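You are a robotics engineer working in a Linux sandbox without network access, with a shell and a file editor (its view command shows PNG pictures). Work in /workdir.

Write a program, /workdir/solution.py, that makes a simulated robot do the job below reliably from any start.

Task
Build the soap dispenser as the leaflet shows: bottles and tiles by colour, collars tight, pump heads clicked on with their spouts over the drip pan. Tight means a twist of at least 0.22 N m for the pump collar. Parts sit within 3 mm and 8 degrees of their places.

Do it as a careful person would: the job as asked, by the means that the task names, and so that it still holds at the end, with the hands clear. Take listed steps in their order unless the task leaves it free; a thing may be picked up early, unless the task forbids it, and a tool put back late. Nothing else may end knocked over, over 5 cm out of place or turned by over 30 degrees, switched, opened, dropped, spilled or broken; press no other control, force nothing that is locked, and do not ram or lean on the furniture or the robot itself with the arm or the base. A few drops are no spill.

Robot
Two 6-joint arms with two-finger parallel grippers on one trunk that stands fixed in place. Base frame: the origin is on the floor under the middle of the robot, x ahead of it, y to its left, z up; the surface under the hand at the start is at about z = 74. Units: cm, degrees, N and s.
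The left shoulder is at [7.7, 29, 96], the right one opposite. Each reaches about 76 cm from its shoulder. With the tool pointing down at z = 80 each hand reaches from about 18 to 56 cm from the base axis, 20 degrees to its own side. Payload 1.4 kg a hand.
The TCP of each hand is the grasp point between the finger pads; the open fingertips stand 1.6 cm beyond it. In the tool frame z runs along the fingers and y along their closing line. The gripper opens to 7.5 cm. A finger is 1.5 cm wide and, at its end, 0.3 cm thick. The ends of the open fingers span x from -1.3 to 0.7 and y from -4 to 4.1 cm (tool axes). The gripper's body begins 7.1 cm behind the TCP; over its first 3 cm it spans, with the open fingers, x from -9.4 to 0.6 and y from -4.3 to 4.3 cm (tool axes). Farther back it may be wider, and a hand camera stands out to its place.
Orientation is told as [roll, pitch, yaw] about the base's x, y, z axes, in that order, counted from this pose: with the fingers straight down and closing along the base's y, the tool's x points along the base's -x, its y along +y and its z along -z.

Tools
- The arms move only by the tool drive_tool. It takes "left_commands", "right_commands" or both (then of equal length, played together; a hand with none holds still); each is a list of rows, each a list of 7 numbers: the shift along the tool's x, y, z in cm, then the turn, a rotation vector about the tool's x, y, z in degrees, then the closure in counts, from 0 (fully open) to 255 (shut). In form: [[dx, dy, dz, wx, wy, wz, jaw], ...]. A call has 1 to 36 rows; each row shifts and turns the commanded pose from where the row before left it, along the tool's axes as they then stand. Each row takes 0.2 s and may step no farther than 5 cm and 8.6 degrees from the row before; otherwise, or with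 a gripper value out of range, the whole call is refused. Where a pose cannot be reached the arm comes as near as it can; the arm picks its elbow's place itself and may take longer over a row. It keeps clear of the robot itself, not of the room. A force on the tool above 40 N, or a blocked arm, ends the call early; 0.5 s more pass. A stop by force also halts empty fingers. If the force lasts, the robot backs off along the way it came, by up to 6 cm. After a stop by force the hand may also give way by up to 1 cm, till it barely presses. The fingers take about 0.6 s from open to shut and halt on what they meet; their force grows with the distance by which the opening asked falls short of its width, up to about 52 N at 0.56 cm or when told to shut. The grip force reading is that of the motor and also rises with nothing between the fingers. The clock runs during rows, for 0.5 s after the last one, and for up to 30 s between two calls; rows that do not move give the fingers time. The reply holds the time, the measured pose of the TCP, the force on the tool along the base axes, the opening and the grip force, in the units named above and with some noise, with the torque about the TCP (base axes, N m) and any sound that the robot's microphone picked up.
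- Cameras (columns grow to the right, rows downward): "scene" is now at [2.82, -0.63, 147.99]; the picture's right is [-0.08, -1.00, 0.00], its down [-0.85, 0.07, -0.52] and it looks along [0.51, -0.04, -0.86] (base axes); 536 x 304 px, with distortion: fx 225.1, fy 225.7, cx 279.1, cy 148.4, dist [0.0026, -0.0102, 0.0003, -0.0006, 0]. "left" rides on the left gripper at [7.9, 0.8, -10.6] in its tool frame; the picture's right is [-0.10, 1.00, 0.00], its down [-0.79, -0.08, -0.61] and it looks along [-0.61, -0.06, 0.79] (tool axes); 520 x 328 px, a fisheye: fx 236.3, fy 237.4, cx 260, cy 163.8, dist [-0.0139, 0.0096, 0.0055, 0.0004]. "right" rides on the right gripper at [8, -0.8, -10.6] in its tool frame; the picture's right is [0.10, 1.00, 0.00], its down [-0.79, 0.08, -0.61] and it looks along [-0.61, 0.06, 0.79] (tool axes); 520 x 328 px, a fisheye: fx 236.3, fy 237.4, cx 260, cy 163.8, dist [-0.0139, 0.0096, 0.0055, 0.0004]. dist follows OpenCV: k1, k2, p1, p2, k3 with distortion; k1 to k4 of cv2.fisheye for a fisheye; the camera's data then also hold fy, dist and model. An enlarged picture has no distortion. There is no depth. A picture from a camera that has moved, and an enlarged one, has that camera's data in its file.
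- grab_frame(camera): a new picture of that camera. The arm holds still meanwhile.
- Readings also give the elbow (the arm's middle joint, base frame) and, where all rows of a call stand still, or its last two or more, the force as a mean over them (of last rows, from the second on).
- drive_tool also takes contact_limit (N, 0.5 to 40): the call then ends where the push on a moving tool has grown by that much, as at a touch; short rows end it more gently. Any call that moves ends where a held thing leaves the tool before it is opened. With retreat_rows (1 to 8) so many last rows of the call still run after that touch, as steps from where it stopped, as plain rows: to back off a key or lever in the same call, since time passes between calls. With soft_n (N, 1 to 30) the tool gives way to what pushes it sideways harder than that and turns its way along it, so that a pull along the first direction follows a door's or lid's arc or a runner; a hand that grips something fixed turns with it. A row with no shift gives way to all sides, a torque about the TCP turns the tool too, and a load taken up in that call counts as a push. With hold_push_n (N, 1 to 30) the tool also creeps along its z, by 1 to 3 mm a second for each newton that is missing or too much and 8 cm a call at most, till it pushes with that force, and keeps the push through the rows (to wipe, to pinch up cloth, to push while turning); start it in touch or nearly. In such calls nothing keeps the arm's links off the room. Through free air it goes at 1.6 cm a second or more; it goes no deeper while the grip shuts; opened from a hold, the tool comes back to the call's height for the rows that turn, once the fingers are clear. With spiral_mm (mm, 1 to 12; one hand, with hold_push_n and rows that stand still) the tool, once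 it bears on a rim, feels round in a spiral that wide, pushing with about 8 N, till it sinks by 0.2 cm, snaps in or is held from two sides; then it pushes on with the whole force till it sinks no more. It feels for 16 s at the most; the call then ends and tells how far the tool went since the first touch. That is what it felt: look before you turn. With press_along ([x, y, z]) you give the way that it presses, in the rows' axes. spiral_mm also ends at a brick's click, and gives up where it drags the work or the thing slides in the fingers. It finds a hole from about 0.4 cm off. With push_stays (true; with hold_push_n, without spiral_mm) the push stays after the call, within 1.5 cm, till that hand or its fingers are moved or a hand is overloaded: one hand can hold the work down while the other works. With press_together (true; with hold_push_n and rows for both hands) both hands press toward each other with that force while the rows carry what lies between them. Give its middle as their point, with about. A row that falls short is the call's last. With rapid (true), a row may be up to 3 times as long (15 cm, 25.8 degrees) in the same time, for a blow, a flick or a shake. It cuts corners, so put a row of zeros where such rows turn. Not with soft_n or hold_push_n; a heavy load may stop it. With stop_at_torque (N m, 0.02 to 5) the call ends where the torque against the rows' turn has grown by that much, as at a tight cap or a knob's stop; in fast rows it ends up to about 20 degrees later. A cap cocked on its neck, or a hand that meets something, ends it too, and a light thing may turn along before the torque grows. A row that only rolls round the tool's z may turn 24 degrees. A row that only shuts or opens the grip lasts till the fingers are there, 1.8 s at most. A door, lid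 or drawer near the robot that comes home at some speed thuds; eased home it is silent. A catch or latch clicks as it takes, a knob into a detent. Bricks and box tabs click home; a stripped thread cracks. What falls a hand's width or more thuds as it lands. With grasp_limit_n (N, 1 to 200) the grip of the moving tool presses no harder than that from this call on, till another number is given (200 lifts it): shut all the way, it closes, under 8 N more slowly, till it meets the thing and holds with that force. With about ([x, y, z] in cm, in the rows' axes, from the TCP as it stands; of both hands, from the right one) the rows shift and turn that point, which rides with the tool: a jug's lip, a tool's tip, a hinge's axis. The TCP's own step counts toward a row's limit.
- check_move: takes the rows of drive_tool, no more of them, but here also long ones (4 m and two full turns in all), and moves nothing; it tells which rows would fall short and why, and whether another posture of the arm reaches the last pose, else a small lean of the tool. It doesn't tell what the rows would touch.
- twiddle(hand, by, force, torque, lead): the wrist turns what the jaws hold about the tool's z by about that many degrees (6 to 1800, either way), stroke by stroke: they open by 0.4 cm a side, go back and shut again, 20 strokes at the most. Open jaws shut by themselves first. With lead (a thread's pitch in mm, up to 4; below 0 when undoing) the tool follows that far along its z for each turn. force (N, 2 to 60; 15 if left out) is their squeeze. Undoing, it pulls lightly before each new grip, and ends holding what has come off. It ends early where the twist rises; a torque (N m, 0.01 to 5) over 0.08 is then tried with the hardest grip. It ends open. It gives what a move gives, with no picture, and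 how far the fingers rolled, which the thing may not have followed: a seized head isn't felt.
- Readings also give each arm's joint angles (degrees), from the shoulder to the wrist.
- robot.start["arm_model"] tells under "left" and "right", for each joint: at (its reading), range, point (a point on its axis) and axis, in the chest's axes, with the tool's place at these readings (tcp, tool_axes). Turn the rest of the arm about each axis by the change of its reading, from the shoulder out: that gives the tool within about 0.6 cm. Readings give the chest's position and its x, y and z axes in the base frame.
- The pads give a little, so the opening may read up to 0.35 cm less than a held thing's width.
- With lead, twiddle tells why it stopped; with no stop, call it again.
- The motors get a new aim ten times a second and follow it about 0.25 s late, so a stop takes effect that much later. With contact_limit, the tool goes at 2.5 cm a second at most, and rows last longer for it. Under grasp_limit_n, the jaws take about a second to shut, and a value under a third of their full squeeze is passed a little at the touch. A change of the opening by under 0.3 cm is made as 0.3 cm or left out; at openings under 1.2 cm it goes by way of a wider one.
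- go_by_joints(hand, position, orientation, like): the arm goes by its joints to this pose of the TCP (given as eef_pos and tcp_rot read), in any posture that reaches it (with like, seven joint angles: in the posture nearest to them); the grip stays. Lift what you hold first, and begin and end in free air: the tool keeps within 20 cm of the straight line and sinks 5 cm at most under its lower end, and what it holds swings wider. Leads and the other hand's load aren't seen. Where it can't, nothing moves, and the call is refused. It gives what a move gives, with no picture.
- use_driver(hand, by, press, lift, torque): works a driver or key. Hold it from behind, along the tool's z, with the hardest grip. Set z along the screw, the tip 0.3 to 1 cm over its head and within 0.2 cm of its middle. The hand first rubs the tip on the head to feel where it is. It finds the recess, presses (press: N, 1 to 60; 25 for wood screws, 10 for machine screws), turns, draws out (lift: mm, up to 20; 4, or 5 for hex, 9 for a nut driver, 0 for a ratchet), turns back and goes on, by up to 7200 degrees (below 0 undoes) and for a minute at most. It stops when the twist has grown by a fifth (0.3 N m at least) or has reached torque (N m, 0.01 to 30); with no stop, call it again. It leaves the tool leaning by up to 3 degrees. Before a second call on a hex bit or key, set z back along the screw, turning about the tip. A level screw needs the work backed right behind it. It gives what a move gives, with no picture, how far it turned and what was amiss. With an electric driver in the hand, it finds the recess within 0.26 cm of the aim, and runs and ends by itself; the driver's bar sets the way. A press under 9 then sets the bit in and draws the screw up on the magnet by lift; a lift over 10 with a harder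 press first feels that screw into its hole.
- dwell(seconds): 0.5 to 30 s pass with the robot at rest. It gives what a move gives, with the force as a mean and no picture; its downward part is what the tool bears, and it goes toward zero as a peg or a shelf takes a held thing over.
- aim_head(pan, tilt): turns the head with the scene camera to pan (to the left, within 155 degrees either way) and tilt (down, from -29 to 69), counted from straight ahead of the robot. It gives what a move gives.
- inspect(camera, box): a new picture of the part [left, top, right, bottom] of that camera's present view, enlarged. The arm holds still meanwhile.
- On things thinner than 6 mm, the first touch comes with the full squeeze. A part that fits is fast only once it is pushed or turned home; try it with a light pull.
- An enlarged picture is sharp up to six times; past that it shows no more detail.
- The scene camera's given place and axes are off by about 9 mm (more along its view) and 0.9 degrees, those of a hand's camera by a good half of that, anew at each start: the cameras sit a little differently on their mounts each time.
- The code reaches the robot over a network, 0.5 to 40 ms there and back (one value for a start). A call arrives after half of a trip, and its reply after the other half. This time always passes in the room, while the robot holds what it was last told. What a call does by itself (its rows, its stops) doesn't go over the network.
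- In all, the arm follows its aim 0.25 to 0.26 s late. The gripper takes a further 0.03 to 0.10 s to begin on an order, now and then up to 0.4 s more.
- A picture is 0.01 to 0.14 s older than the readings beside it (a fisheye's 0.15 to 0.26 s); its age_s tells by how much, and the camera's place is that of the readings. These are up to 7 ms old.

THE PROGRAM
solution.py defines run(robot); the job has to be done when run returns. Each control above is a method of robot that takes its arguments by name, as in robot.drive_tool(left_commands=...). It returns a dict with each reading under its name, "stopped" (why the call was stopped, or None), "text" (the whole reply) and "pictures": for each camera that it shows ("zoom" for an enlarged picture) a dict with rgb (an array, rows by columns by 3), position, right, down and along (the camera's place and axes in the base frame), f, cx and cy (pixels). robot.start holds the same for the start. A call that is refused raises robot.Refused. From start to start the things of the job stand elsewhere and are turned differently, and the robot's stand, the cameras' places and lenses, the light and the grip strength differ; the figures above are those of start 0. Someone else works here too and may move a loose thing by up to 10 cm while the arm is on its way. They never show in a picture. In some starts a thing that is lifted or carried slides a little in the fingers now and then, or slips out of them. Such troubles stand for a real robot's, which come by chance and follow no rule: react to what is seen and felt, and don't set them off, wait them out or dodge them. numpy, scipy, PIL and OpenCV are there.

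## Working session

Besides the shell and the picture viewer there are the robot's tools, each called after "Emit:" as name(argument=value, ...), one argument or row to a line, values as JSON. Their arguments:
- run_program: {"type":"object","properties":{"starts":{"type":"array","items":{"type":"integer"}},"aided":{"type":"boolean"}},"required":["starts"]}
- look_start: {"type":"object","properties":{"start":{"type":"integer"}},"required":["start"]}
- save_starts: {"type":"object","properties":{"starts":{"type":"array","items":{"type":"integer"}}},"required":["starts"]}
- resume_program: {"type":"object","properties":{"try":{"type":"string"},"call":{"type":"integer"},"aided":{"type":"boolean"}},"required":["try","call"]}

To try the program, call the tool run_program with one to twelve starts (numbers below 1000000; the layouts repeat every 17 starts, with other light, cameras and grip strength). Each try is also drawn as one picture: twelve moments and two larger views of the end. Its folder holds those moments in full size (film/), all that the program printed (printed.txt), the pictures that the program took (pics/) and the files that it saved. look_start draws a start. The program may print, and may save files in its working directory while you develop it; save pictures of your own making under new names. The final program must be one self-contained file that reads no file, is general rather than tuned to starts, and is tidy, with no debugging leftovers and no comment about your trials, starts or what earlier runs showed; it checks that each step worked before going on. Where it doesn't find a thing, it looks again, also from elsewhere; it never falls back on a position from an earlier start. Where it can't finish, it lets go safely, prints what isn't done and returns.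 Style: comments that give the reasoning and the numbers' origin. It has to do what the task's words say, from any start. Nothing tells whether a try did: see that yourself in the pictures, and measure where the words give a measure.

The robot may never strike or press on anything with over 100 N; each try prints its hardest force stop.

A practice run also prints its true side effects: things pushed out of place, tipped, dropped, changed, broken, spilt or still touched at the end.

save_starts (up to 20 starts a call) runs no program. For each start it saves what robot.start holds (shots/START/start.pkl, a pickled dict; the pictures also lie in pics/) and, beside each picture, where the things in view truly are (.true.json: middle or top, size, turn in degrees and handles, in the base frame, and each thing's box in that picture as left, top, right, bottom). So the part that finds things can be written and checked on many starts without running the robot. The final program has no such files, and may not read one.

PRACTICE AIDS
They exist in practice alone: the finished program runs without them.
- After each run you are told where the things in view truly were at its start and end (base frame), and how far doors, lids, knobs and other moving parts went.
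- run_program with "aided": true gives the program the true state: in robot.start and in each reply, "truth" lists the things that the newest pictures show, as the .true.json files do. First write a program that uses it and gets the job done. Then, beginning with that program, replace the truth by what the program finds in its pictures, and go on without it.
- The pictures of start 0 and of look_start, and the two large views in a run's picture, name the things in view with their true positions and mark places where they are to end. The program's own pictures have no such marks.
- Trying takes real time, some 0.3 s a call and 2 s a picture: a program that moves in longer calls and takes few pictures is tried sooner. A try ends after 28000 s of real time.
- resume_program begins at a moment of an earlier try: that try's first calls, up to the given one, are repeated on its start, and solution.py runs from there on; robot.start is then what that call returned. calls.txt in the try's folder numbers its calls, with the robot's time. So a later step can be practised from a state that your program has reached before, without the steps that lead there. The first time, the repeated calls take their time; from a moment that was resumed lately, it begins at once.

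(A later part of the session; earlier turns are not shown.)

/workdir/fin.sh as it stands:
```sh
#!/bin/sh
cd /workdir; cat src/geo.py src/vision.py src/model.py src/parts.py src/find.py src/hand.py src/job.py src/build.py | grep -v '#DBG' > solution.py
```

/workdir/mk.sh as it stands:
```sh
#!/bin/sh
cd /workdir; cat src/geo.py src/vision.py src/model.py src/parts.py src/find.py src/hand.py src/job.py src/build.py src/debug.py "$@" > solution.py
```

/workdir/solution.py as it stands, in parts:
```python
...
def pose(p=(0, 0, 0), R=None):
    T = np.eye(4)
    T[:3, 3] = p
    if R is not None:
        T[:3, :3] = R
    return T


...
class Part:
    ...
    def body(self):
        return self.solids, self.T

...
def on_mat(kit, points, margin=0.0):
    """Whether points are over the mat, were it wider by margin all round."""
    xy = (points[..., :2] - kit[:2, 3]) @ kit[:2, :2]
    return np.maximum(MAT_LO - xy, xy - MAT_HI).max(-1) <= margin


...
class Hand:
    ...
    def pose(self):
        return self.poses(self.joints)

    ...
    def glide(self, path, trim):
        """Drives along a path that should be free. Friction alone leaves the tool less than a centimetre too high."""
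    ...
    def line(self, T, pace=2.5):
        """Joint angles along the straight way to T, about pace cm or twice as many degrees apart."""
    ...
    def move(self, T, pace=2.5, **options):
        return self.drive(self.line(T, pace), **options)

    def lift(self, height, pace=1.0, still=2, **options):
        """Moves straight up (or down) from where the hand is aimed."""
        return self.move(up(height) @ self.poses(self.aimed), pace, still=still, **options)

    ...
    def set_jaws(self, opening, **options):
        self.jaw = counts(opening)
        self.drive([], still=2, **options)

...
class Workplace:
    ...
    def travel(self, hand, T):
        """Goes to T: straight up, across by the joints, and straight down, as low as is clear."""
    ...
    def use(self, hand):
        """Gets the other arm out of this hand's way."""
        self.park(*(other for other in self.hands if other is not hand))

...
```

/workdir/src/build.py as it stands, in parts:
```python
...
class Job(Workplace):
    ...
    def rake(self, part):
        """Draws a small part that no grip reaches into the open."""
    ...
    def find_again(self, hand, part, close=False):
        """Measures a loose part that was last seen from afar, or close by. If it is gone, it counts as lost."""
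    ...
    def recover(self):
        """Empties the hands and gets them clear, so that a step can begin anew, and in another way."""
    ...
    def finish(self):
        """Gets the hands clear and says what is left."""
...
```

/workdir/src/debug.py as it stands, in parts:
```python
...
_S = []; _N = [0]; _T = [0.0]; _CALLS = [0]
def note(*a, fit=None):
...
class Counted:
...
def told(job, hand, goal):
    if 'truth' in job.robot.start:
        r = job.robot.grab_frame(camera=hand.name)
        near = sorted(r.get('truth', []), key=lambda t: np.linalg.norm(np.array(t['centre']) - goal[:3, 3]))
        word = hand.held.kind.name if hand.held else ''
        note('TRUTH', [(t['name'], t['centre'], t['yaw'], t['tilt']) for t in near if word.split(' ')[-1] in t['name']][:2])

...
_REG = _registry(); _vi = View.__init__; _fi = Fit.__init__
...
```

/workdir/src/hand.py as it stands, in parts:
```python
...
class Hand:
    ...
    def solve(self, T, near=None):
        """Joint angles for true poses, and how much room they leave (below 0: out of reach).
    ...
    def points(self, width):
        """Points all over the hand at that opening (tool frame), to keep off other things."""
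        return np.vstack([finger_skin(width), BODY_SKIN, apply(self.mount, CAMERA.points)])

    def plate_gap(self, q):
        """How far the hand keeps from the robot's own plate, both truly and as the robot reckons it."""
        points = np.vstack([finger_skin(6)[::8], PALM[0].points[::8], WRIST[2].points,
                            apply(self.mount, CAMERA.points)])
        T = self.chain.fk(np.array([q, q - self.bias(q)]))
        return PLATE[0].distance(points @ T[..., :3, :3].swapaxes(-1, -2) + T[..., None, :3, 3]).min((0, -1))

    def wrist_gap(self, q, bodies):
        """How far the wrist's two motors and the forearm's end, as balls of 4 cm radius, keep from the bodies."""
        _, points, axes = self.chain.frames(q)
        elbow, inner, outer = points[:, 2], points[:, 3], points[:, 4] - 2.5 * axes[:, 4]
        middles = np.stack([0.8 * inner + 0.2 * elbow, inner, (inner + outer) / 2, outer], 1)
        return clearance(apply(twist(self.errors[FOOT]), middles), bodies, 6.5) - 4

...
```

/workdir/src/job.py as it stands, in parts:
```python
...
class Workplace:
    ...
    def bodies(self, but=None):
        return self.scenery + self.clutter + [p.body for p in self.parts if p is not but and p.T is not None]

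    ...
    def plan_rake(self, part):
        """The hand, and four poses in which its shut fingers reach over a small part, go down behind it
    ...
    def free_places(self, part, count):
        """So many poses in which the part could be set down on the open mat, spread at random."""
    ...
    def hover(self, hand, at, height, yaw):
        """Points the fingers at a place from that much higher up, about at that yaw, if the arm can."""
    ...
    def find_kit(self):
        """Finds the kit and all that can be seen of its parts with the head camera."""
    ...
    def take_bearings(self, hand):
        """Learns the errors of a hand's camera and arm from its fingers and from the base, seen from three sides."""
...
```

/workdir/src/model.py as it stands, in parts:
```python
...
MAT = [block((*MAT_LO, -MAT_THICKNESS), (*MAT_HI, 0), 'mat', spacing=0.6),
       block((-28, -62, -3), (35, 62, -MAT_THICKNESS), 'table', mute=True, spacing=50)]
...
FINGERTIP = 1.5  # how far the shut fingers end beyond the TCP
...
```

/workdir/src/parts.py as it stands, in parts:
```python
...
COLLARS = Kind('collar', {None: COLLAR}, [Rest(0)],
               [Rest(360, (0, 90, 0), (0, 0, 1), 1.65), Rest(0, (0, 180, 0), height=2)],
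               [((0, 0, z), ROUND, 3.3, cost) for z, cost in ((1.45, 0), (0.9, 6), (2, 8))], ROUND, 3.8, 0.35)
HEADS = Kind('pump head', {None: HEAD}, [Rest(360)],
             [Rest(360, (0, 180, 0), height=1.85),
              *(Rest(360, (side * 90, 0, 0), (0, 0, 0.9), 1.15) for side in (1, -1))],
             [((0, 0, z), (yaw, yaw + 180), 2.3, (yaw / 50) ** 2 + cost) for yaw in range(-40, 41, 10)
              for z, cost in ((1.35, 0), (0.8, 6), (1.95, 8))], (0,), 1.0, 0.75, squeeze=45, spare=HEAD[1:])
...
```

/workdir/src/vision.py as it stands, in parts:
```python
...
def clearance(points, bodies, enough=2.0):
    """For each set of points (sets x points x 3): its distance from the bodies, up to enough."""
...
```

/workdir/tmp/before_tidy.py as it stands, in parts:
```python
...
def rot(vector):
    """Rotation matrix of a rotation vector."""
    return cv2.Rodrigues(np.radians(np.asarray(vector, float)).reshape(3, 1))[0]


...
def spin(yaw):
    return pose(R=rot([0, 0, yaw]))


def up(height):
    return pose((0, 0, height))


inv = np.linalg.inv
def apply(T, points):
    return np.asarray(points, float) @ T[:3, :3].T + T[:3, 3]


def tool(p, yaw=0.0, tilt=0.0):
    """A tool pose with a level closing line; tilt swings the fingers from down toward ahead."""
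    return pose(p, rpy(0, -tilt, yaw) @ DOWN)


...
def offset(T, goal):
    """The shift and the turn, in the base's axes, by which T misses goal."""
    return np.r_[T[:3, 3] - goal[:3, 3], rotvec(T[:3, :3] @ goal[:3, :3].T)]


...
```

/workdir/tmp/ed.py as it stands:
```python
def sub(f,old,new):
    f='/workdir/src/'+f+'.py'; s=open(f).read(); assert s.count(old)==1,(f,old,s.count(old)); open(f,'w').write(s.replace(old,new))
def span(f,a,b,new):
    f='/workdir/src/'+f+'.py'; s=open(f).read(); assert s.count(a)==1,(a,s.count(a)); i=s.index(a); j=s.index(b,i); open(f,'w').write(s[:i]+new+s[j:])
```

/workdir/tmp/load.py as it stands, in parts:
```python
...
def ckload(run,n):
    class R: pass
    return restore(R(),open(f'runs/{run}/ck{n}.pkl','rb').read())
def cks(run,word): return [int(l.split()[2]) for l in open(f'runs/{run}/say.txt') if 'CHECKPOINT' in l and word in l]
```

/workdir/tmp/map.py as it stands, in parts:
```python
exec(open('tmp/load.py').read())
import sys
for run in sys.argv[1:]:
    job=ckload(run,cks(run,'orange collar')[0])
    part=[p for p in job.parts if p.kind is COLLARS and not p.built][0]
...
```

```bash
cd /workdir && cat > tmp/map2.py <<'E'
exec(open('tmp/load.py').read())
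import sys
for run in sys.argv[1:]:
    job=ckload(run,cks(run,'orange collar')[0]); hand=job.hands[1]
    part=[p for p in job.parts if p.kind is COLLARS and not p.built][0]
    print(hand.chain.range.T, [(p.name,apply(inv(job.kit),p.T[:3,3])) for p in job.parts if not p.built])
    others=job.bodies(part)
    for x,y in ((1.9,-20.8),):
        at=apply(job.kit,(x,y,1.1)); ahead=np.array([1.,0,0]); stroke=-np.arange(8.)[:,None]*ahead; way=np.vstack([stroke[::-1]+(0,0,1.7),stroke])
        for lean in (40,50,57,64):
          for roll in (-90,90):
            tip=at+(1.65+.7+lean/100)*ahead
            poses=np.array([tool(tip+s,0,lean)@spin(roll)@up(-1.5) for s in way]); q,room=hand.solve(poses)
            P=hand.points(0)@poses[:,:3,:3].swapaxes(1,2)+poses[:,None,:3,3]
            g={_REG.get(id(b[0])):clearance(P,[b]) for b in others}
            print(lean,roll,room[[0,7,8,15]],q[8].round(),{k:(round(v.min(),1),int(v.argmin())) for k,v in g.items() if v.min()<.8},hand.wrist_gap(q,others).min().round(1))
E
timeout 500 python3 tmp/map2.py 039_start220 039_start215 | sed 's/np.float64//g'
```

```text
[[-148.  -88.    2.  -88.    2. -118.]
 [ 173.  118.  175.   88.  178.  118.]] [('pump head', array([-20.15, -15.08,  -0.  ])), ('pump head', array([-18.53, -33.51,  -0.  ])), ('pump head', array([-14.3 , -26.01,  -0.  ])), ('collar', array([ -8.63, -35.7 ,   0.  ]))]
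40 -90 [40.99 43.83 43.84 40.88] [ 23.  56.  85.   2. 104. -72.] {'BASE': ((0.6), 4), 'RACK': ((-0.4), 7), 'YOKE': ((-0.0), 6)} 2.5
40 90 [18.51 20.34 20.34 18.5 ] [ 13.  51.  96.  -6.  98. 100.] {'RACK': ((-0.2), 7), 'YOKE': ((0.6), 8)} 2.5
50 -90 [32.61 41.86 41.87 32.95] [ 24.  55.  95. -18. 108. -74.] {'BASE': ((0.2), 8), 'RACK': ((-0.3), 8), 'YOKE': ((-0.0), 7)} 2.5
50 90 [19.73 21.46 21.45 19.72] [ 13.  51. 105. -25. 100.  99.] {'RACK': ((-0.1), 7)} 2.5
57 -90 [28.46 39.94 39.94 29.17] [ 25.  57. 100. -31. 111. -75.] {'BASE': ((-0.2), 8), 'MAT': ((0.8), 8), 'RACK': ((-0.3), 8), 'YOKE': ((0.0), 7)} 1.9
57 90 [18.75 22.54 22.54 19.55] [ 14.  54. 109. -39. 102.  98.] {'MAT': ((0.8), 8), 'RACK': ((-0.2), 7)} 2.5
64 -90 [25.9  37.57 37.58 27.04] [ 25.  60. 103. -44. 113. -78.] {'BASE': ((-0.2), 8), 'MAT': ((-0.2), 8), 'RACK': ((-0.3), 8), 'YOKE': ((0.0), 7)} 2.5
64 90 [16.48 23.86 23.85 17.74] [ 14.  58. 112. -52. 103.  97.] {'MAT': ((-0.2), 8), 'RACK': ((0.4), 7), 'HEAD': ((-0.2), 15)} 2.5Traceback (most recent call last):
  File "/workdir/tmp/map2.py", line 6, in <module>
    print(hand.chain.range.T, [(p.name,apply(inv(job.kit),p.T[:3,3])) for p in job.parts if not p.built])
                                                          ~~~^^^^^^
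TypeError: 'NoneType' object is not subscriptable
```

```bash
cd /workdir && cat > tmp/t3.py <<'E'
import sys; sys.path.insert(0,'/workdir/tmp')
from ed import sub, span
span('job',"    def plan_rake(self","    def free_places(",'''    def plan_rake(self, part):
        """The hand, and four poses in which its shut fingers reach over a small part, come down behind it or else
        on it, and draw it toward the robot; or None. Held aslant and on edge, they reach under the rack."""
        hub, others = part.solids[0], self.bodies(part)
        at = apply(part.T, hub.middle)
        at[2] = apply(part.T, hub.corners)[:, 2].max()
        best = 0.1, None
        for bearing in range(-45, 46, 15):
            ahead = rot([0, 0, bearing])[:, 0]
            stroke = -np.arange(8.0)[:, None] * ahead
            gaps = clearance(apply(part.T, part.points) + stroke[:, None], [b for b in others if b[0] is not MAT])
            if gaps.min() < min(gaps[0], 0.3) - 0.1:
                continue
            for hand, lean, roll, (beyond, down, reluctance) in itertools.product(
                    self.hands, LEANS, (-90, 0, 90), MODES):
                edge = at + hub.box[-1, 0] * ahead
                way = np.vstack([edge + min(beyond, 0) * ahead + stroke[:0:-1] + ahead + (0, 0, 0.6),
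                                 edge + beyond * ahead + stroke - (0, 0, down)])
                poses = np.array([tool(tip, bearing, lean) @ spin(roll) @ up(-FINGERTIP) for tip in way])
                q, room = hand.solve(poses)
                if room.min() > 3.5:
                    points = hand.points(0) @ poses[:, :3, :3].swapaxes(1, 2) + poses[:, None, :3, 3]
                    gap = min(0.8, *clearance(points, others), *hand.wrist_gap(q, others), *hand.plate_gap(q))
                    merit = gap - abs(bearing) / 400 - lean / 1000 - reluctance
                    if merit > best[0]:
                        best = merit, (hand, poses[[0, 6, 7, 14]])
                        _S.append((hand.name, bearing, lean, roll, beyond, round(gap, 2), round(room.min())))  #DBG
        return best[1]

''')
sub('job',"class Workplace:","LEANS = (0, 20, 35, 45, 52, 58, 62)\nMODES = ((1.2, 0.9, 0), (-0.7, 0.6, 0.2))\nclass Workplace:")
E
python3 tmp/t3.py; sed -i "s/and not p.built\]\[0\]/and not p.built][0]; [setattr(p,'T',None) for p in job.parts if p.kind is COLLARS and not p.built]/" tmp/map.py; timeout 500 python3 tmp/map.py 039_start220 039_start215 | sed 's/np.float64//g'
cat > tmp/x6.py <<'E'

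def checkpoint(*a): pass
def run(robot):
    robot = Counted(robot)
    job = Job(robot)
    job.find_kit()
    hand = job.hands[1]
    job.take_bearings(hand)
    job.hands[0].solve = lambda T, near=None: (np.zeros((*T.shape[:-2], 6)), np.full(T.shape[:-2], -5.0))
    G = Job.plan_rake.__globals__; M = G['MODES']; n = 0
    for p in job.parts:
        if p.kind in (HEADS, COLLARS) and p.T is not None:
            n += 1
            G['LEANS'] = (52,); G['MODES'] = [M[n % 2]]
            try:
                T = p.T; job.rake(p)
                if p.T is not T:
                    U = p.T
                    job.hover(hand, apply(p.T, p.middle), 10, 0); told(job, hand, U); job.find_again(hand, p)
                    note('RAKED', p.name, M[n % 2], offset(p.T, T), offset(p.T, U))
            except Trouble as why:
                note('TROUBLE', p.name, M[n % 2], why); job.recover()
    job.finish()
E
./mk.sh tmp/x6.py
```

```text
039_start220 [58.26  4.38 74.9 ]
1.9 -20.8 [('right', 0, 58, 90, 1.2, (0.64), 18)] 4.1
3 -26 [('right', 0, 58, 90, -0.7, (0.68), 14)] 3.7
3 -31.5 [('right', 0, 58, -90, -0.7, (0.7), 15)] 2.7
4.5 -23 [] 3.2
-1.5 -13.6 [('right', 0, 45, 90, 1.2, 0.8, 10)] 2.8
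1.5 -14.5 [('right', 0, 62, 90, -0.7, (0.39), 16)] 1.9
0 -18 [] 3.9
4 -14.3 [] 1.4
039_start215 [ 43.18 -10.21  74.9 ]
1.9 -20.8 [] 2.2
3 -26 [] 2.7
3 -31.5 [] 1.8
4.5 -23 [] 2.3
-1.5 -13.6 [] 1.3
1.5 -14.5 [] 1.0
0 -18 [] 3.0
4 -14.3 [] 0.8
```

Emit:
run_program(
  starts=[319,313],
  aided=true,
)

```text
start 319: the program ran to its end; ended at 184 s after 100 calls; force stops 0; side effects: sd head0 on the floor; picture: runs/045_start319/film.png
truly, at the start (base frame, cm): green refill bottle middle [68.8, 27.9, 79.7], turned 37.0 degrees; green name tile middle [47.5, 17.4, 76.4], turned -90.0 degrees; pump insert middle [60.5, -20.5, 82.1], turned -90.0 degrees; pink refill bottle middle [59.0, 17.4, 80.2], turned -90.0 degrees; pink name tile middle [47.5, 33.0, 76.4], turned -90.0 degrees; pump insert middle [60.5, -26.0, 82.1], turned -90.0 degrees; orange refill bottle middle [55.1, 32.4, 80.2], turned -18.0 degrees; orange name tile middle [47.5, 25.2, 76.4], turned -90.0 degrees; pump insert middle [60.5, -31.5, 82.1], turned -90.0 degrees; black yoke middle [43.0, 0.0, 76.2], turned -90.0 degrees; steel drip pan middle [39.0, 25.0, 75.6], turned -90.0 degrees; pump collar middle [48.4, -18.6, 75.9], turned 12.0 degrees; pump head middle [35.1, -13.2, 75.8], turned -77.0 degrees; pump collar middle [53.0, -24.4, 75.9], turned -123.0 degrees; pump head middle [34.2, -25.6, 75.8], turned 127.0 degrees; pump collar middle [54.3, -34.4, 75.9], turned 103.0 degrees
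truly, at the end (base frame, cm): green refill bottle middle [68.8, 27.9, 79.7], turned 37.0 degrees; green name tile middle [47.5, 17.4, 76.4], turned -90.0 degrees; pump insert middle [60.5, -20.5, 82.1], turned -90.0 degrees; pink refill bottle middle [59.0, 17.4, 80.2], turned -90.0 degrees; pink name tile middle [47.5, 33.0, 76.4], turned -90.0 degrees; pump insert middle [60.5, -26.0, 82.1], turned -90.0 degrees; orange refill bottle middle [55.1, 32.4, 80.2], turned -18.0 degrees; orange name tile middle [47.5, 25.2, 76.4], turned -90.0 degrees; pump insert middle [60.5, -31.5, 82.1], turned -90.0 degrees; black yoke middle [43.0, 0.0, 76.2], turned -90.0 degrees; steel drip pan middle [39.0, 25.0, 75.6], turned -90.0 degrees; pump collar middle [41.4, -18.9, 75.9], turned 18.0 degrees; pump head middle [26.1, -6.9, 0.8], turned -84.0 degrees; pump collar middle [46.8, -24.4, 75.9], turned -121.0 degrees; pump head middle [34.2, -25.6, 75.8], turned 127.0 degrees; pump collar middle [51.6, -34.4, 76.5], turned 91.0 degrees
Not done: everything

start 313: the program ran to its end; ended at 210 s after 113 calls; force stops 0; side effects: none; picture: runs/045_start313/film.png
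truly, at the start (base frame, cm): green refill bottle middle [59.0, 20.2, 80.2], turned -90.0 degrees; green name tile middle [47.5, 12.4, 76.4], turned -90.0 degrees; pump insert middle [60.5, -25.5, 82.1], turned -90.0 degrees; pink refill bottle middle [59.0, 12.4, 80.2], turned -90.0 degrees; pink name tile middle [47.5, 28.0, 76.4], turned -90.0 degrees; pump insert middle [60.5, -31.0, 82.1], turned -90.0 degrees; orange refill bottle middle [55.1, 32.5, 80.2], turned 66.0 degrees; orange name tile middle [47.5, 20.2, 76.4], turned -90.0 degrees; pump insert middle [60.5, -36.5, 82.1], turned -90.0 degrees; black yoke middle [43.0, -5.0, 76.2], turned -90.0 degrees; steel drip pan middle [44.1, 19.1, 75.6], turned 90.0 degrees; pump collar middle [51.0, -24.0, 75.9], turned -90.0 degrees; pump head middle [40.9, -24.0, 75.8], turned -90.0 degrees; pump collar middle [51.0, -31.0, 75.9], turned -90.0 degrees; pump head middle [37.6, -30.3, 75.8], turned 157.0 degrees; pump collar middle [54.3, -43.5, 75.9], turned 171.0 degrees
truly, at the end (base frame, cm): green refill bottle middle [59.0, 20.2, 80.2], turned -90.0 degrees; green name tile middle [47.5, 12.4, 76.4], turned -90.0 degrees; pump insert middle [60.5, -25.5, 82.1], turned -90.0 degrees; pink refill bottle middle [59.0, 12.4, 80.2], turned -90.0 degrees; pink name tile middle [47.5, 28.0, 76.4], turned -90.0 degrees; pump insert middle [60.5, -31.0, 82.1], turned -90.0 degrees; orange refill bottle middle [55.1, 32.5, 80.2], turned 66.0 degrees; orange name tile middle [47.5, 20.2, 76.4], turned -90.0 degrees; pump insert middle [60.5, -36.5, 82.1], turned -90.0 degrees; black yoke middle [43.0, -5.0, 76.2], turned -90.0 degrees; steel drip pan middle [44.1, 19.1, 75.6], turned 90.0 degrees; pump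 collar middle [50.7, -24.0, 75.9], turned -88.0 degrees; pump head middle [40.9, -24.0, 75.8], turned -90.0 degrees; pump collar middle [46.0, -28.2, 75.9], turned -88.0 degrees; pump head middle [33.4, -34.0, 75.8], turned 155.0 degrees; pump collar middle [48.3, -43.3, 75.9], turned 175.0 degrees
Not done: everything
```

```bash
cd /workdir && grep -hE 'RAKE|TROUBLE' runs/045_*/say.txt | sed 's/np.float64//g' | cut -c1-170; grep -A14 'RAKE ' runs/045_start319/say.txt | grep -E '>|RAKE' | tail -16 | cut -c1-130
```

```text
50 RAKE [ 39.77 -36.42  74.9 ] [('right', 30, 52, 90, -0.7, 0.8, 8)] 
76 TROUBLE pump head (-0.7, 0.6, 0.2) the pump head is not where it was 
78 RAKE [ 37.07 -31.85  74.9 ] [('right', 45, 52, 90, 1.2, (0.45), 9)] 
101 TROUBLE pump head (1.2, 0.9, 0) the pump head is not where it was 
103 RAKE [ 43.19 -23.61  74.9 ] [('right', 45, 52, 90, -0.7, 0.8, 5)] 
127 TROUBLE pump head (-0.7, 0.6, 0.2) the pump head is not where it was 
129 RAKE [ 54.73 -42.92  74.92] [('right', 0, 52, -90, 1.2, 0.8, 5)] 
155 RAKED collar (1.2, 0.9, 0) [-5.85  0.1   0.02 -1.21 -1.28 -0.54] [ 0.74 -0.13  0.14 -1.37 -2.94 -0.16] 
155 RAKE [ 51.21 -23.49  74.9 ] [('right', 30, 52, 90, -0.7, 0.8, 6)] 
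180 TROUBLE collar (-0.7, 0.6, 0.2) the collar is not where it was 
182 RAKE [ 51.26 -30.51  74.9 ] [('right', -30, 52, -90, 1.2, (0.39), 14)] 
206 RAKED collar (1.2, 0.9, 0) [-5.06  2.9   0.1  -0.05 -0.07 -0.26] [ 0.93 -0.59  0.07 -0.06 -0.03 -0.24] 
50 RAKE [ 42.06 -34.25  74.9 ] [('right', 30, 52, 90, -0.7, 0.8, 10)] 
76 TROUBLE pump head (-0.7, 0.6, 0.2) the pump head is not where it was 
78 RAKE [ 36.05 -12.61  74.9 ] [('right', -45, 52, -90, 1.2, (0.59), 35)] 
102 TROUBLE pump head (1.2, 0.9, 0) the pump head is not where it was 
104 RAKE [ 31.22 -26.71  74.96] [('right', -45, 52, -90, 1.2, (0.59), 35)] 
104 RAKE [ 51.74 -24.32  74.9 ] [('right', 0, 52, 90, 1.2, 0.8, 4)] 
130 RAKED collar (1.2, 0.9, 0) [-6.21  0.13  0.09 -0.11  0.08 -0.09] [ 0.76  0.04  0.08 -0.08  0.09 -0.04] 
130 RAKE [ 52.93 -34.27  74.9 ] [('right', 0, 52, 0, -0.7, 0.8, 10)] 
153 TROUBLE collar (-0.7, 0.6, 0.2) the collar is not where it was 
155 RAKE [ 47.17 -18.48  74.9 ] [('right', 0, 52, 0, 1.2, (0.57), 5)] 
180 RAKED collar (1.2, 0.9, 0) [-6.98 -0.18  0.01  0.03  0.03  0.01] [ 0.07 -0.22  0.02  0.03  0.04  0.  ] 
142    > r 11 [ 52.66 -34.28  78.45] lag [-0.05  0.04  0.09] [ 0.12 -0.32  0.53] F [-3.5  -0.37  1.54] M [-0.03  0.    0.01] w 0.0
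143    > r 4 [ 53.27 -34.21  78.08] lag [ 0.42 -0.06  0.75] [ 0.12 -1.66 -0.01] F [-3.63  0.5   8.98] M [-0.02  0.05 -0.02] w 0.0 
146    > r 12 [ 45.62 -34.25  76.96] lag [-0.12 -0.02 -0.24] [ 0.05  0.54 -0.28] F [ 2.82 -0.27 -2.83] M [ 0.01  0.03 -0.01] w 0.0
148    > r 6 [ 45.63 -34.24  81.05] lag [-0.09  0.03 -0.14] [-0.02  0.28 -0.15] F [-0.02  0.29 -3.1 ] M [ 0.   -0.07 -0.03] w 0.0 
149    > r 2 [ 45.63 -34.24  81.1 ] lag [-0.09  0.05 -0.09] [-0.02  0.28 -0.15] F [ 0.63 -0.15 -1.61] M [ 0.04 -0.04  0.01] w 5.03
153    > r 14 [ 45.92 -34.27  85.87] lag [-0.07 -0.12 -0.02] [ 0.04  0.14 -0.11] F [ 1.84 -0.13  1.16] M [-0.01  0.   -0.03] w 5.0
155 RAKE [ 47.17 -18.48  74.9 ] [('right', 0, 52, 0, 1.2, np.float64(0.57), 5)] 
158    > r 2 [ 45.79 -34.31  89.91] lag [-0.07 -0.02 -0.03] [ 0.05  0.1  -0.11] F [ 0.1  -0.11 -0.55] M [-0.03 -0.02  0.01] w 0.0 
163    > r 17 [ 41.5  -18.5   78.49] lag [-0.19 -0.08  0.01] [0.05 0.2  0.08] F [-0.27  0.1   2.27] M [0.01 0.01 0.02] w 0.0 4.1  
164    > r 3 [ 41.48 -18.51  78.42] lag [-0.12 -0.03 -0.01] [ 0.08 -0.08  0.11] F [0.34 0.21 2.34] M [0.01 0.04 0.01] w 0.0 4.8   
167    > r 11 [ 47.5  -18.55  78.38] lag [-0.05 -0.08  0.01] [ 0.07  0.2  -0.33] F [-2.99 -0.83  1.72] M [-0.01 -0.01 -0.05] w 0.0
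168    > r 5 [ 49.41 -18.37  77.45] lag [0.67 0.07 0.54] [ 0.38 -1.51 -0.31] F [-2.31 -0.6   4.53] M [ 0.   -0.05 -0.07] w 0.0 4.4
171    > r 12 [ 42.9  -18.16  77.89] lag [1.19 0.32 0.96] [ 1.05 -3.39 -0.32] F [ 3.61  0.11 -0.11] M [ 0.03 -0.09 -0.03] w 0.0 4.
172    > r 4 [ 42.52 -18.19  77.78] lag [0.87 0.2  0.91] [ 0.53 -2.69 -0.55] F [ 1.17 -0.11  6.62] M [ 0.02 -0.14 -0.02] w 0.0 4.5
174    > r 6 [ 40.7  -18.63  79.83] lag [-1.08 -0.34 -1.03] [-1.22  3.59  0.33] F [ 0.09  0.04 -2.85] M [-0.01 -0.02 -0.03] w 0.0 
176    > r 2 [ 40.7  -18.63  79.89] lag [-1.13 -0.32 -0.99] [-1.22  3.59  0.23] F [ 0.48  0.25 -1.11] M [0.04 0.03 0.01] w 4.98 0.
```

```bash
cd /workdir && cat > tmp/t3.py <<'E'
import sys; sys.path.insert(0,'/workdir/tmp')
from ed import sub, span
span('job',"    def plan_rake(self","    def free_places(",'''    def plan_rake(self, collar):
        """A hand (or None), and four poses in which its shut fingers reach over the collar, come down behind
        it and draw it toward the robot. Held aslant and on edge, they reach under the rack."""
        at, others = apply(collar.T, collar.middle), self.bodies(collar)
        best = 0.1, None, None
        for bearing in range(-45, 46, 15):
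            # The fingertips clear its top by 6 mm and end at half its height, 1.2 cm behind it.
            way = np.array([(x + 1.65, 0, 1.6) for x in range(-6, 1)] + [(2.85 - x, 0, 0.1) for x in range(8)])
            way = way @ rot([0, 0, bearing]).T
            swept = apply(collar.T, collar.points) + way[7:, None] - way[7]
            gaps = clearance(swept, [body for body in others if body[0] is not MAT])
            if gaps.min() < min(gaps[0], 0.3) - 0.1 or not on_mat(self.kit, swept).all():
                continue
            for hand, lean, roll in itertools.product(self.hands, (0, 20, 35, 45, 52, 58, 62), (-90, 90)):
                poses = np.array([tool(at + tip, bearing, lean) @ spin(roll) @ up(-FINGERTIP) for tip in way])
                q, room = hand.solve(poses)
                if room.min() > 3.5:
                    points = hand.points(0) @ poses[:, :3, :3].swapaxes(1, 2) + poses[:, None, :3, 3]
                    gap = min(0.8, *clearance(points, others), *hand.wrist_gap(q, others), *hand.plate_gap(q))
                    merit = gap - abs(bearing) / 400 - lean / 1000
                    if merit > best[0]:
                        best = merit, hand, poses[[0, 6, 7, 14]]
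                        _S.append((hand.name, bearing, lean, roll, round(gap, 2), round(room.min())))  #DBG
        return best[1:]

''')
sub('job',"LEANS = (0, 20, 35, 45, 52, 58, 62)\nMODES = ((1.2, 0.9, 0), (-0.7, 0.6, 0.2))\n","")
sub('build',"part.gape < 1 and part.kind in (COLLARS, HEADS):","part.gape < 1 and part.kind is COLLARS:")
span('build',"    def rake(self","    def find_again(",'''    def rake(self, collar):
        """Draws a collar that no grip reaches into the open."""
        hand, poses = self.plan_rake(collar)
        note('RAKE', collar.T[:3, 3], _S[-1:])  #DBG
        if hand is None:
            return
        self.use(hand)
        hand.set_jaws(0, grasp_limit_n=10)
        self.travel(hand, poses[0])
        before = collar.T[:3, 3]
        self.find_again(hand, collar, close=True)
        poses = pose(collar.T[:3, 3] - before) @ poses
        try:
            for T in poses:
                hand.glide(hand.line(T, 0.7), 0.2)
        except Trouble:
            hand.move(poses[0], 0.7)  # the hand must not rise from under the rack
            raise
        collar.T = pose(0.9 * (poses[3] - poses[2])[:3, 3]) @ collar.T  # a tenth of the stroke is idle
        hand.lift(4)
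        hand.set_jaws(5)

''')
E
python3 tmp/t3.py; timeout 500 python3 tmp/map.py 039_start220 | sed 's/np.float64//g'; ./fin.sh; python3 tmp/names.py solution.py | grep -v 'unused local'; awk 'length>120' solution.py; ./mk.sh
```

```text
039_start220 [58.26  4.38 74.9 ]
1.9 -20.8 [('right', 0, 58, 90, (0.64), 18)] 1.3
3 -26 [] 1.1
3 -31.5 [] 0.8
4.5 -23 [] 1.0
-1.5 -13.6 [('right', 0, 45, 90, 0.8, 10)] 0.9
1.5 -14.5 [] 0.7
0 -18 [] 1.3
4 -14.3 [] 0.5
unused globals {'SECTIONS', 'run'}
attrs never read []
```

Emit:
run_program(
  starts=[313,318,307,322,220,317],
  aided=true,
)

```text
start 313: the program ran to its end; ended at 1161 s after 790 calls; force stops 0; side effects: none; picture: runs/046_start313/film.png
truly, at the start (base frame, cm): green refill bottle middle [59.0, 20.2, 80.2], turned -90.0 degrees; green name tile middle [47.5, 12.4, 76.4], turned -90.0 degrees; pump insert middle [60.5, -25.5, 82.1], turned -90.0 degrees; pink refill bottle middle [59.0, 12.4, 80.2], turned -90.0 degrees; pink name tile middle [47.5, 28.0, 76.4], turned -90.0 degrees; pump insert middle [60.5, -31.0, 82.1], turned -90.0 degrees; orange refill bottle middle [55.1, 32.5, 80.2], turned 66.0 degrees; orange name tile middle [47.5, 20.2, 76.4], turned -90.0 degrees; pump insert middle [60.5, -36.5, 82.1], turned -90.0 degrees; black yoke middle [43.0, -5.0, 76.2], turned -90.0 degrees; steel drip pan middle [44.1, 19.1, 75.6], turned 90.0 degrees; pump collar middle [51.0, -24.0, 75.9], turned -90.0 degrees; pump head middle [40.9, -24.0, 75.8], turned -90.0 degrees; pump collar middle [51.0, -31.0, 75.9], turned -90.0 degrees; pump head middle [37.6, -30.3, 75.8], turned 157.0 degrees; pump collar middle [54.3, -43.5, 75.9], turned 171.0 degrees
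truly, at the end (base frame, cm): green refill bottle middle [57.6, 1.7, 81.8], turned -90.0 degrees; green name tile middle [53.8, 1.6, 78.0], turned -90.0 degrees; pump insert middle [57.6, -11.7, 83.7], turned -53.0 degrees; pink refill bottle middle [57.6, -4.9, 81.8], turned -90.0 degrees; pink name tile middle [53.8, -4.9, 78.0], turned -90.0 degrees; pump insert middle [57.6, -4.9, 83.7], turned -26.0 degrees; orange refill bottle middle [57.6, -11.6, 81.8], turned 90.0 degrees; orange name tile middle [53.8, -11.6, 78.0], turned -90.0 degrees; pump insert middle [57.6, 1.6, 83.7], turned -15.0 degrees; black yoke middle [57.6, -5.0, 84.9], turned -90.0 degrees; steel drip pan middle [50.5, -5.1, 77.2], turned 90.0 degrees; pump collar middle [57.6, -4.9, 86.6], turned -164.0 degrees; pump head middle [55.5, -11.7, 90.1], turned -90.0 degrees; pump collar middle [57.6, -11.6, 86.6], turned -103.0 degrees; pump head middle [55.5, 1.6, 90.1], turned -89.0 degrees; pump collar middle [57.6, 1.7, 86.6], turned -126.0 degrees
The dispenser is built.

start 318: the program ran to its end; ended at 1165 s after 811 calls; force stops 0; side effects: none; picture: runs/046_start318/film.png
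truly, at the start (base frame, cm): green refill bottle middle [44.0, 15.2, 80.2], turned -90.0 degrees; green name tile middle [32.5, 7.4, 76.4], turned -90.0 degrees; pump insert middle [45.5, -30.5, 82.1], turned -90.0 degrees; pink refill bottle middle [39.0, 8.3, 80.2], turned -5.0 degrees; pink name tile middle [32.5, 23.0, 76.4], turned -90.0 degrees; pump insert middle [45.5, -36.0, 82.1], turned -90.0 degrees; orange refill bottle middle [56.5, 15.0, 76.3], turned 74.0 degrees; orange name tile middle [32.5, 15.2, 76.4], turned -90.0 degrees; pump insert middle [45.5, -41.5, 82.1], turned -90.0 degrees; black yoke middle [28.0, -10.0, 76.2], turned -90.0 degrees; steel drip pan middle [24.0, 15.0, 75.6], turned -90.0 degrees; pump collar middle [35.8, -27.8, 75.9], turned -102.0 degrees; pump head middle [25.9, -29.0, 75.8], turned -90.0 degrees; pump collar middle [33.5, -37.9, 75.9], turned 57.0 degrees; pump head middle [27.1, -37.4, 75.8], turned 169.0 degrees; pump collar middle [29.5, -44.3, 75.9], turned -114.0 degrees
truly, at the end (base frame, cm): green refill bottle middle [42.5, -3.4, 81.8], turned -1.0 degrees; green name tile middle [38.8, -3.4, 78.0], turned -90.0 degrees; pump insert middle [42.6, -3.4, 83.7], turned -112.0 degrees; pink refill bottle middle [42.5, -10.0, 81.8], turned -1.0 degrees; pink name tile middle [38.7, -10.0, 78.0], turned -90.0 degrees; pump insert middle [42.6, -10.0, 83.7], turned -93.0 degrees; orange refill bottle middle [42.5, -16.6, 81.8], turned 89.0 degrees; orange name tile middle [38.7, -16.6, 78.0], turned -90.0 degrees; pump insert middle [42.5, -16.7, 83.7], turned -84.0 degrees; black yoke middle [42.5, -10.0, 84.9], turned -91.0 degrees; steel drip pan middle [35.4, -10.1, 77.2], turned -90.0 degrees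; pump collar middle [42.5, -16.6, 86.6], turned -129.0 degrees; pump head middle [40.5, -10.0, 90.2], turned -90.0 degrees; pump collar middle [42.5, -10.0, 86.6], turned -120.0 degrees; pump head middle [40.5, -3.4, 90.1], turned -90.0 degrees; pump collar middle [42.5, -3.4, 86.6], turned -157.0 degrees
The dispenser is built.

start 307: the program ran to its end; ended at 1348 s after 1005 calls; force stops 0; side effects: none; picture: runs/046_start307/film.png
truly, at the start (base frame, cm): green refill bottle middle [54.0, 20.2, 80.2], turned -90.0 degrees; green name tile middle [42.5, 12.4, 76.4], turned -90.0 degrees; pump insert middle [55.5, -25.5, 82.1], turned -90.0 degrees; pink refill bottle middle [54.0, 12.4, 80.2], turned -90.0 degrees; pink name tile middle [42.5, 28.0, 76.4], turned -90.0 degrees; pump insert middle [55.5, -31.0, 82.1], turned -90.0 degrees; orange refill bottle middle [68.6, 22.6, 76.3], turned 90.0 degrees; orange name tile middle [42.5, 20.2, 76.4], turned -90.0 degrees; pump insert middle [55.5, -36.5, 82.1], turned -90.0 degrees; black yoke middle [38.0, -5.0, 76.2], turned -90.0 degrees; steel drip pan middle [34.0, 20.0, 75.6], turned -90.0 degrees; pump collar middle [50.7, -21.1, 75.9], turned -148.0 degrees; pump head middle [34.1, -23.4, 75.8], turned -113.0 degrees; pump collar middle [50.5, -37.3, 75.9], turned -4.0 degrees; pump head middle [40.0, -36.2, 75.8], turned 139.0 degrees; pump collar middle [50.0, -43.3, 75.9], turned 50.0 degrees
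truly, at the end (base frame, cm): green refill bottle middle [52.6, 1.6, 81.8], turned 0.0 degrees; green name tile middle [48.9, 1.6, 78.0], turned -90.0 degrees; pump insert middle [52.6, 1.6, 83.7], turned -92.0 degrees; pink refill bottle middle [52.6, -5.0, 81.8], turned -90.0 degrees; pink name tile middle [48.8, -4.9, 78.0], turned -90.0 degrees; pump insert middle [52.6, -4.9, 83.7], turned -91.0 degrees; orange refill bottle middle [52.7, -11.6, 81.8], turned 90.0 degrees; orange name tile middle [48.9, -11.6, 78.0], turned -90.0 degrees; pump insert middle [52.6, -11.6, 83.7], turned -89.0 degrees; black yoke middle [52.6, -5.0, 84.9], turned -90.0 degrees; steel drip pan middle [45.6, -5.0, 77.2], turned -90.0 degrees; pump collar middle [52.7, -11.6, 86.6], turned -160.0 degrees; pump head middle [50.5, 1.6, 90.1], turned -91.0 degrees; pump collar middle [52.6, -5.0, 86.6], turned 15.0 degrees; pump head middle [50.5, -11.6, 90.1], turned -90.0 degrees; pump collar middle [52.6, 1.6, 86.6], turned 52.0 degrees
pink pump head: it does not sit straight on its stem
pink pump head: it does not go in
The dispenser is built.

start 322: the program ran to its end; ended at 1292 s after 888 calls; force stops 0; side effects: none; picture: runs/046_start322/film.png
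truly, at the start (base frame, cm): green refill bottle middle [69.3, 29.4, 79.3], turned 90.0 degrees; green name tile middle [47.5, 22.4, 76.4], turned -90.0 degrees; pump insert middle [60.5, -15.5, 82.1], turned -90.0 degrees; pink refill bottle middle [53.2, 21.9, 80.2], turned 115.0 degrees; pink name tile middle [47.5, 38.0, 76.4], turned -90.0 degrees; pump insert middle [60.5, -21.0, 82.1], turned -90.0 degrees; orange refill bottle middle [58.3, 42.9, 80.2], turned -119.0 degrees; orange name tile middle [47.5, 30.2, 76.4], turned -90.0 degrees; pump insert middle [60.5, -26.5, 82.1], turned -90.0 degrees; black yoke middle [43.0, 5.0, 76.2], turned -90.0 degrees; steel drip pan middle [39.6, 35.6, 75.6], turned -113.0 degrees; pump collar middle [50.2, -10.2, 75.9], turned -54.0 degrees; pump head middle [39.3, -9.9, 75.8], turned 91.0 degrees; pump collar middle [51.0, -21.0, 75.9], turned -90.0 degrees; pump head middle [40.9, -21.0, 75.8], turned -90.0 degrees; pump collar middle [48.6, -30.8, 75.9], turned 147.0 degrees
truly, at the end (base frame, cm): green refill bottle middle [57.6, 11.5, 81.8], turned 90.0 degrees; green name tile middle [53.8, 11.6, 78.0], turned -90.0 degrees; pump insert middle [57.6, 11.6, 83.7], turned -16.0 degrees; pink refill bottle middle [57.6, 4.9, 81.8], turned 180.0 degrees; pink name tile middle [53.7, 5.0, 78.0], turned -90.0 degrees; pump insert middle [57.5, -1.6, 83.7], turned -51.0 degrees; orange refill bottle middle [57.5, -1.6, 81.8], turned -90.0 degrees; orange name tile middle [53.8, -1.6, 78.0], turned -90.0 degrees; pump insert middle [57.6, 4.9, 83.7], turned -26.0 degrees; black yoke middle [57.6, 5.0, 84.9], turned -91.0 degrees; steel drip pan middle [50.5, 4.9, 77.2], turned 90.0 degrees; pump collar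 middle [57.6, 11.5, 86.6], turned -66.0 degrees; pump head middle [55.5, 4.9, 90.1], turned -90.0 degrees; pump collar middle [57.6, 4.9, 86.6], turned -131.0 degrees; pump head middle [55.5, 11.6, 90.1], turned -91.0 degrees; pump collar middle [57.5, -1.6, 86.6], turned 133.0 degrees
drip pan: the drip pan does not come free
drip pan: the drip pan slipped out of the fingers
pink collar: the collar is not where it was
The dispenser is built.

start 220: the program ran to its end; ended at 1270 s after 865 calls; force stops 0; side effects: none; picture: runs/046_start220/film.png
truly, at the start (base frame, cm): green refill bottle middle [69.3, 29.4, 79.3], turned 90.0 degrees; green name tile middle [47.5, 22.4, 76.4], turned -90.0 degrees; pump insert middle [60.5, -15.5, 82.1], turned -90.0 degrees; pink refill bottle middle [53.2, 21.9, 80.2], turned 115.0 degrees; pink name tile middle [47.5, 38.0, 76.4], turned -90.0 degrees; pump insert middle [60.5, -21.0, 82.1], turned -90.0 degrees; orange refill bottle middle [58.3, 42.9, 80.2], turned -119.0 degrees; orange name tile middle [47.5, 30.2, 76.4], turned -90.0 degrees; pump insert middle [60.5, -26.5, 82.1], turned -90.0 degrees; black yoke middle [43.0, 5.0, 76.2], turned -90.0 degrees; steel drip pan middle [39.6, 35.6, 75.6], turned -113.0 degrees; pump collar middle [50.2, -10.2, 75.9], turned -54.0 degrees; pump head middle [39.3, -9.9, 75.8], turned 91.0 degrees; pump collar middle [51.0, -21.0, 75.9], turned -90.0 degrees; pump head middle [40.9, -21.0, 75.8], turned -90.0 degrees; pump collar middle [48.6, -30.8, 75.9], turned 147.0 degrees
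truly, at the end (base frame, cm): green refill bottle middle [57.6, 11.5, 81.8], turned 90.0 degrees; green name tile middle [53.8, 11.6, 78.0], turned -90.0 degrees; pump insert middle [57.6, 5.0, 83.7], turned -126.0 degrees; pink refill bottle middle [57.6, 4.9, 81.8], turned 180.0 degrees; pink name tile middle [53.8, 4.9, 78.0], turned -90.0 degrees; pump insert middle [57.5, -1.5, 83.7], turned -97.0 degrees; orange refill bottle middle [57.6, -1.5, 81.8], turned -90.0 degrees; orange name tile middle [53.8, -1.7, 78.0], turned -90.0 degrees; pump insert middle [57.6, 11.6, 83.7], turned -116.0 degrees; black yoke middle [57.6, 4.9, 84.9], turned -91.0 degrees; steel drip pan middle [50.5, 5.1, 77.2], turned 90.0 degrees; pump collar middle [57.6, 11.5, 86.6], turned -67.0 degrees; pump head middle [55.4, 5.0, 90.1], turned -91.0 degrees; pump collar middle [57.6, -1.5, 86.6], turned -30.0 degrees; pump head middle [55.5, 11.6, 90.1], turned -91.0 degrees; pump collar middle [57.6, 4.9, 86.6], turned -165.0 degrees
The dispenser is built.

start 317: the program ran to its end; ended at 1239 s after 873 calls; force stops 0; side effects: none; picture: runs/046_start317/film.png
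truly, at the start (base frame, cm): green refill bottle middle [43.3, 18.1, 80.2], turned 11.0 degrees; green name tile middle [32.5, 7.4, 76.4], turned -90.0 degrees; pump insert middle [45.5, -30.5, 82.1], turned -90.0 degrees; pink refill bottle middle [44.0, 7.4, 80.2], turned -90.0 degrees; pink name tile middle [32.5, 23.0, 76.4], turned -90.0 degrees; pump insert middle [45.5, -36.0, 82.1], turned -90.0 degrees; orange refill bottle middle [39.4, 28.8, 80.2], turned 155.0 degrees; orange name tile middle [32.5, 15.2, 76.4], turned -90.0 degrees; pump insert middle [45.5, -41.5, 82.1], turned -90.0 degrees; black yoke middle [28.0, -10.0, 76.2], turned -90.0 degrees; steel drip pan middle [22.6, 16.5, 75.6], turned -134.0 degrees; pump collar middle [36.0, -29.0, 75.9], turned -90.0 degrees; pump head middle [23.4, -30.5, 75.8], turned 76.0 degrees; pump collar middle [37.5, -34.7, 75.9], turned -2.0 degrees; pump head middle [18.6, -40.8, 75.8], turned -92.0 degrees; pump collar middle [36.3, -47.2, 75.9], turned -27.0 degrees
truly, at the end (base frame, cm): green refill bottle middle [42.6, -3.5, 81.8], turned 90.0 degrees; green name tile middle [38.7, -3.4, 78.0], turned -90.0 degrees; pump insert middle [42.4, -16.6, 83.7], turned -79.0 degrees; pink refill bottle middle [42.5, -10.0, 81.8], turned -91.0 degrees; pink name tile middle [38.7, -10.0, 78.0], turned -90.0 degrees; pump insert middle [42.5, -10.0, 83.7], turned -39.0 degrees; orange refill bottle middle [42.5, -16.6, 81.8], turned 89.0 degrees; orange name tile middle [38.7, -16.6, 78.0], turned -90.0 degrees; pump insert middle [42.5, -3.5, 83.7], turned -14.0 degrees; black yoke middle [42.5, -10.1, 84.9], turned -90.0 degrees; steel drip pan middle [35.4, -10.0, 77.2], turned -90.0 degrees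; pump collar middle [42.5, -16.6, 86.6], turned -78.0 degrees; pump head middle [40.4, -3.5, 90.1], turned -90.0 degrees; pump collar middle [42.5, -10.0, 86.6], turned -163.0 degrees; pump head middle [40.4, -10.0, 90.2], turned -90.0 degrees; pump collar middle [42.6, -3.5, 86.6], turned -65.0 degrees
orange bottle: the orange bottle slipped out of the fingers
The dispenser is built.
```

```bash
cd /workdir; cp -r src tmp/src_046; for f in runs/046*/say.txt; do awk -v f=$f '/=====/{p=$0} / click /{if(!s){l=$0}; if(/snap/)s=1} / eased /{ split(p,a," "); print substr(f,15,3), a[3],a[6],a[11], l; s=0}' $f; done | cut -c1-140; grep -n 'pink pump head' runs/046_start307/say.txt | cut -c1-140
```

```text
220 green left 42.0 1066 click 12 [-1.78  1.54 12.18] [-0.02 -0.04 -0.23 -0.06  0.52  0.08] snap 
220 pink left 35.0 1172 click 14 [-3.9   1.61 14.45] [-0.   -0.04 -0.43  0.28  0.49 -0.2 ] snap 
220 orange right 42.0 1257 click 12 [-0.18  1.22 12.09] [ 0.07  0.01 -0.31 -0.16 -0.05  0.04] snap 
307 green left 35.0 1060 click 12 [ 0.14 -1.02 13.01] [ 0.13  0.08 -0.05  0.15 -0.01 -0.12] snap 
307 pink right 28.0 1116 click 38 [-4.06 -2.71 28.44] [ 0.2  -0.2  -2.11 -1.38  1.11 -0.03]  
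307 pink right 48.0 1185 click 30 [-6.49 -0.08 32.63] [ 0.22 -0.31 -0.82 -1.36 -0.82 -0.51]  
307 pink right 48.0 1214 click 32 [-9.35 -2.82 32.98] [ 0.23 -0.31 -0.91 -1.1  -0.64 -0.47]  
307 pink right 48.0 1243 click 30 [-3.93  0.68 32.97] [ 0.27 -0.29 -0.84 -0.89 -0.83 -0.62]  
307 pink left 35.0 1296 click 12 [ 0.03  0.13 10.39] [ 0.18 -0.05 -0.27  0.03 -0.12  0.02] snap 
307 orange right 20.0 1338 click 14 [ 1.97  0.84 15.79] [ 0.01 -0.01 -0.19 -0.15  0.18 -0.11] snap 
313 green right 42.0 1084 click 10 [-5.3  -2.8   8.67] [ 0.07 -0.01 -0.15 -0.2   0.04  0.05] snap 
313 pink right 35.0 1118 click 10 [-4.67 -1.82  8.45] [-0.07  0.02 -0.19 -0.03  0.54  0.13] snap 
313 orange right 28.0 1150 click 12 [-3.77 -0.92 11.58] [-0.05 -0.07 -0.11 -0.31  0.49  0.07] snap 
317 green right 30.0 1108 click 20 [-3.49 -0.51 14.41] [-0.1  -0.11 -0.36 -1.14 -0.13 -0.12] snap 
317 pink right 0.0 1184 click 14 [-4.11 -1.67  8.79] [-0.03 -0.   -0.05  0.25  0.33 -0.29] snap 
317 orange right 0.0 1230 click 16 [-0.23 -0.71 14.38] [-0.12  0.05 -0.13  0.54  0.67 -0.09] snap 
318 green right 20.0 1046 click 10 [0.25 0.66 8.5 ] [-0.05 -0.03  0.01  0.08  0.25  0.21] snap 
318 pink right 0.0 1082 click 14 [-0.68 -0.4  12.13] [-0.01  0.08 -0.04  0.37  0.53 -0.14] snap 
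318 orange right 10.0 1156 click 12 [ 3.42  0.83 10.64] [-0.09 -0.05 -0.05 -0.14  0.16  0.04] snap 
322 green left 42.0 1091 click 12 [-2.49  0.8  13.44] [ 0.15 -0.01 -0.16 -0.21 -0.16 -0.26] snap 
322 pink left 35.0 1193 click 12 [ 0.19 -0.29 12.85] [ 0.04 -0.08 -0.28  0.14  0.29 -0.28] snap 
322 orange right 42.0 1280 click 14 [ 0.64  0.53 13.81] [ 0.26 -0.1  -0.42 -0.15 -0.55 -0.3 ] snap 
1147:1066 CHECKPOINT 731 pink pump head cpu 135.53 
1148:1066 ===== pink pump head right final True tilts 28.0 28.0 cost 6.16 [53.15 -6.13 89.1 ] 
1250:1130 TROUBLE pink pump head it does not sit straight on its stem 
1253:1142 CHECKPOINT 794 pink pump head cpu 151.99 
1254:1142 ===== pink pump head right final True tilts 30.85 48.0 cost 5.56 [53.15 -6.13 89.1 ] 
1469:1248 TROUBLE pink pump head it does not go in 
1496:1263 CHECKPOINT 938 pink pump head cpu 159.3 
1497:1263 ===== pink pump head left final True tilts 37.62 35.0 cost 7.08 [53.15 -6.13 89.1 ] 
```

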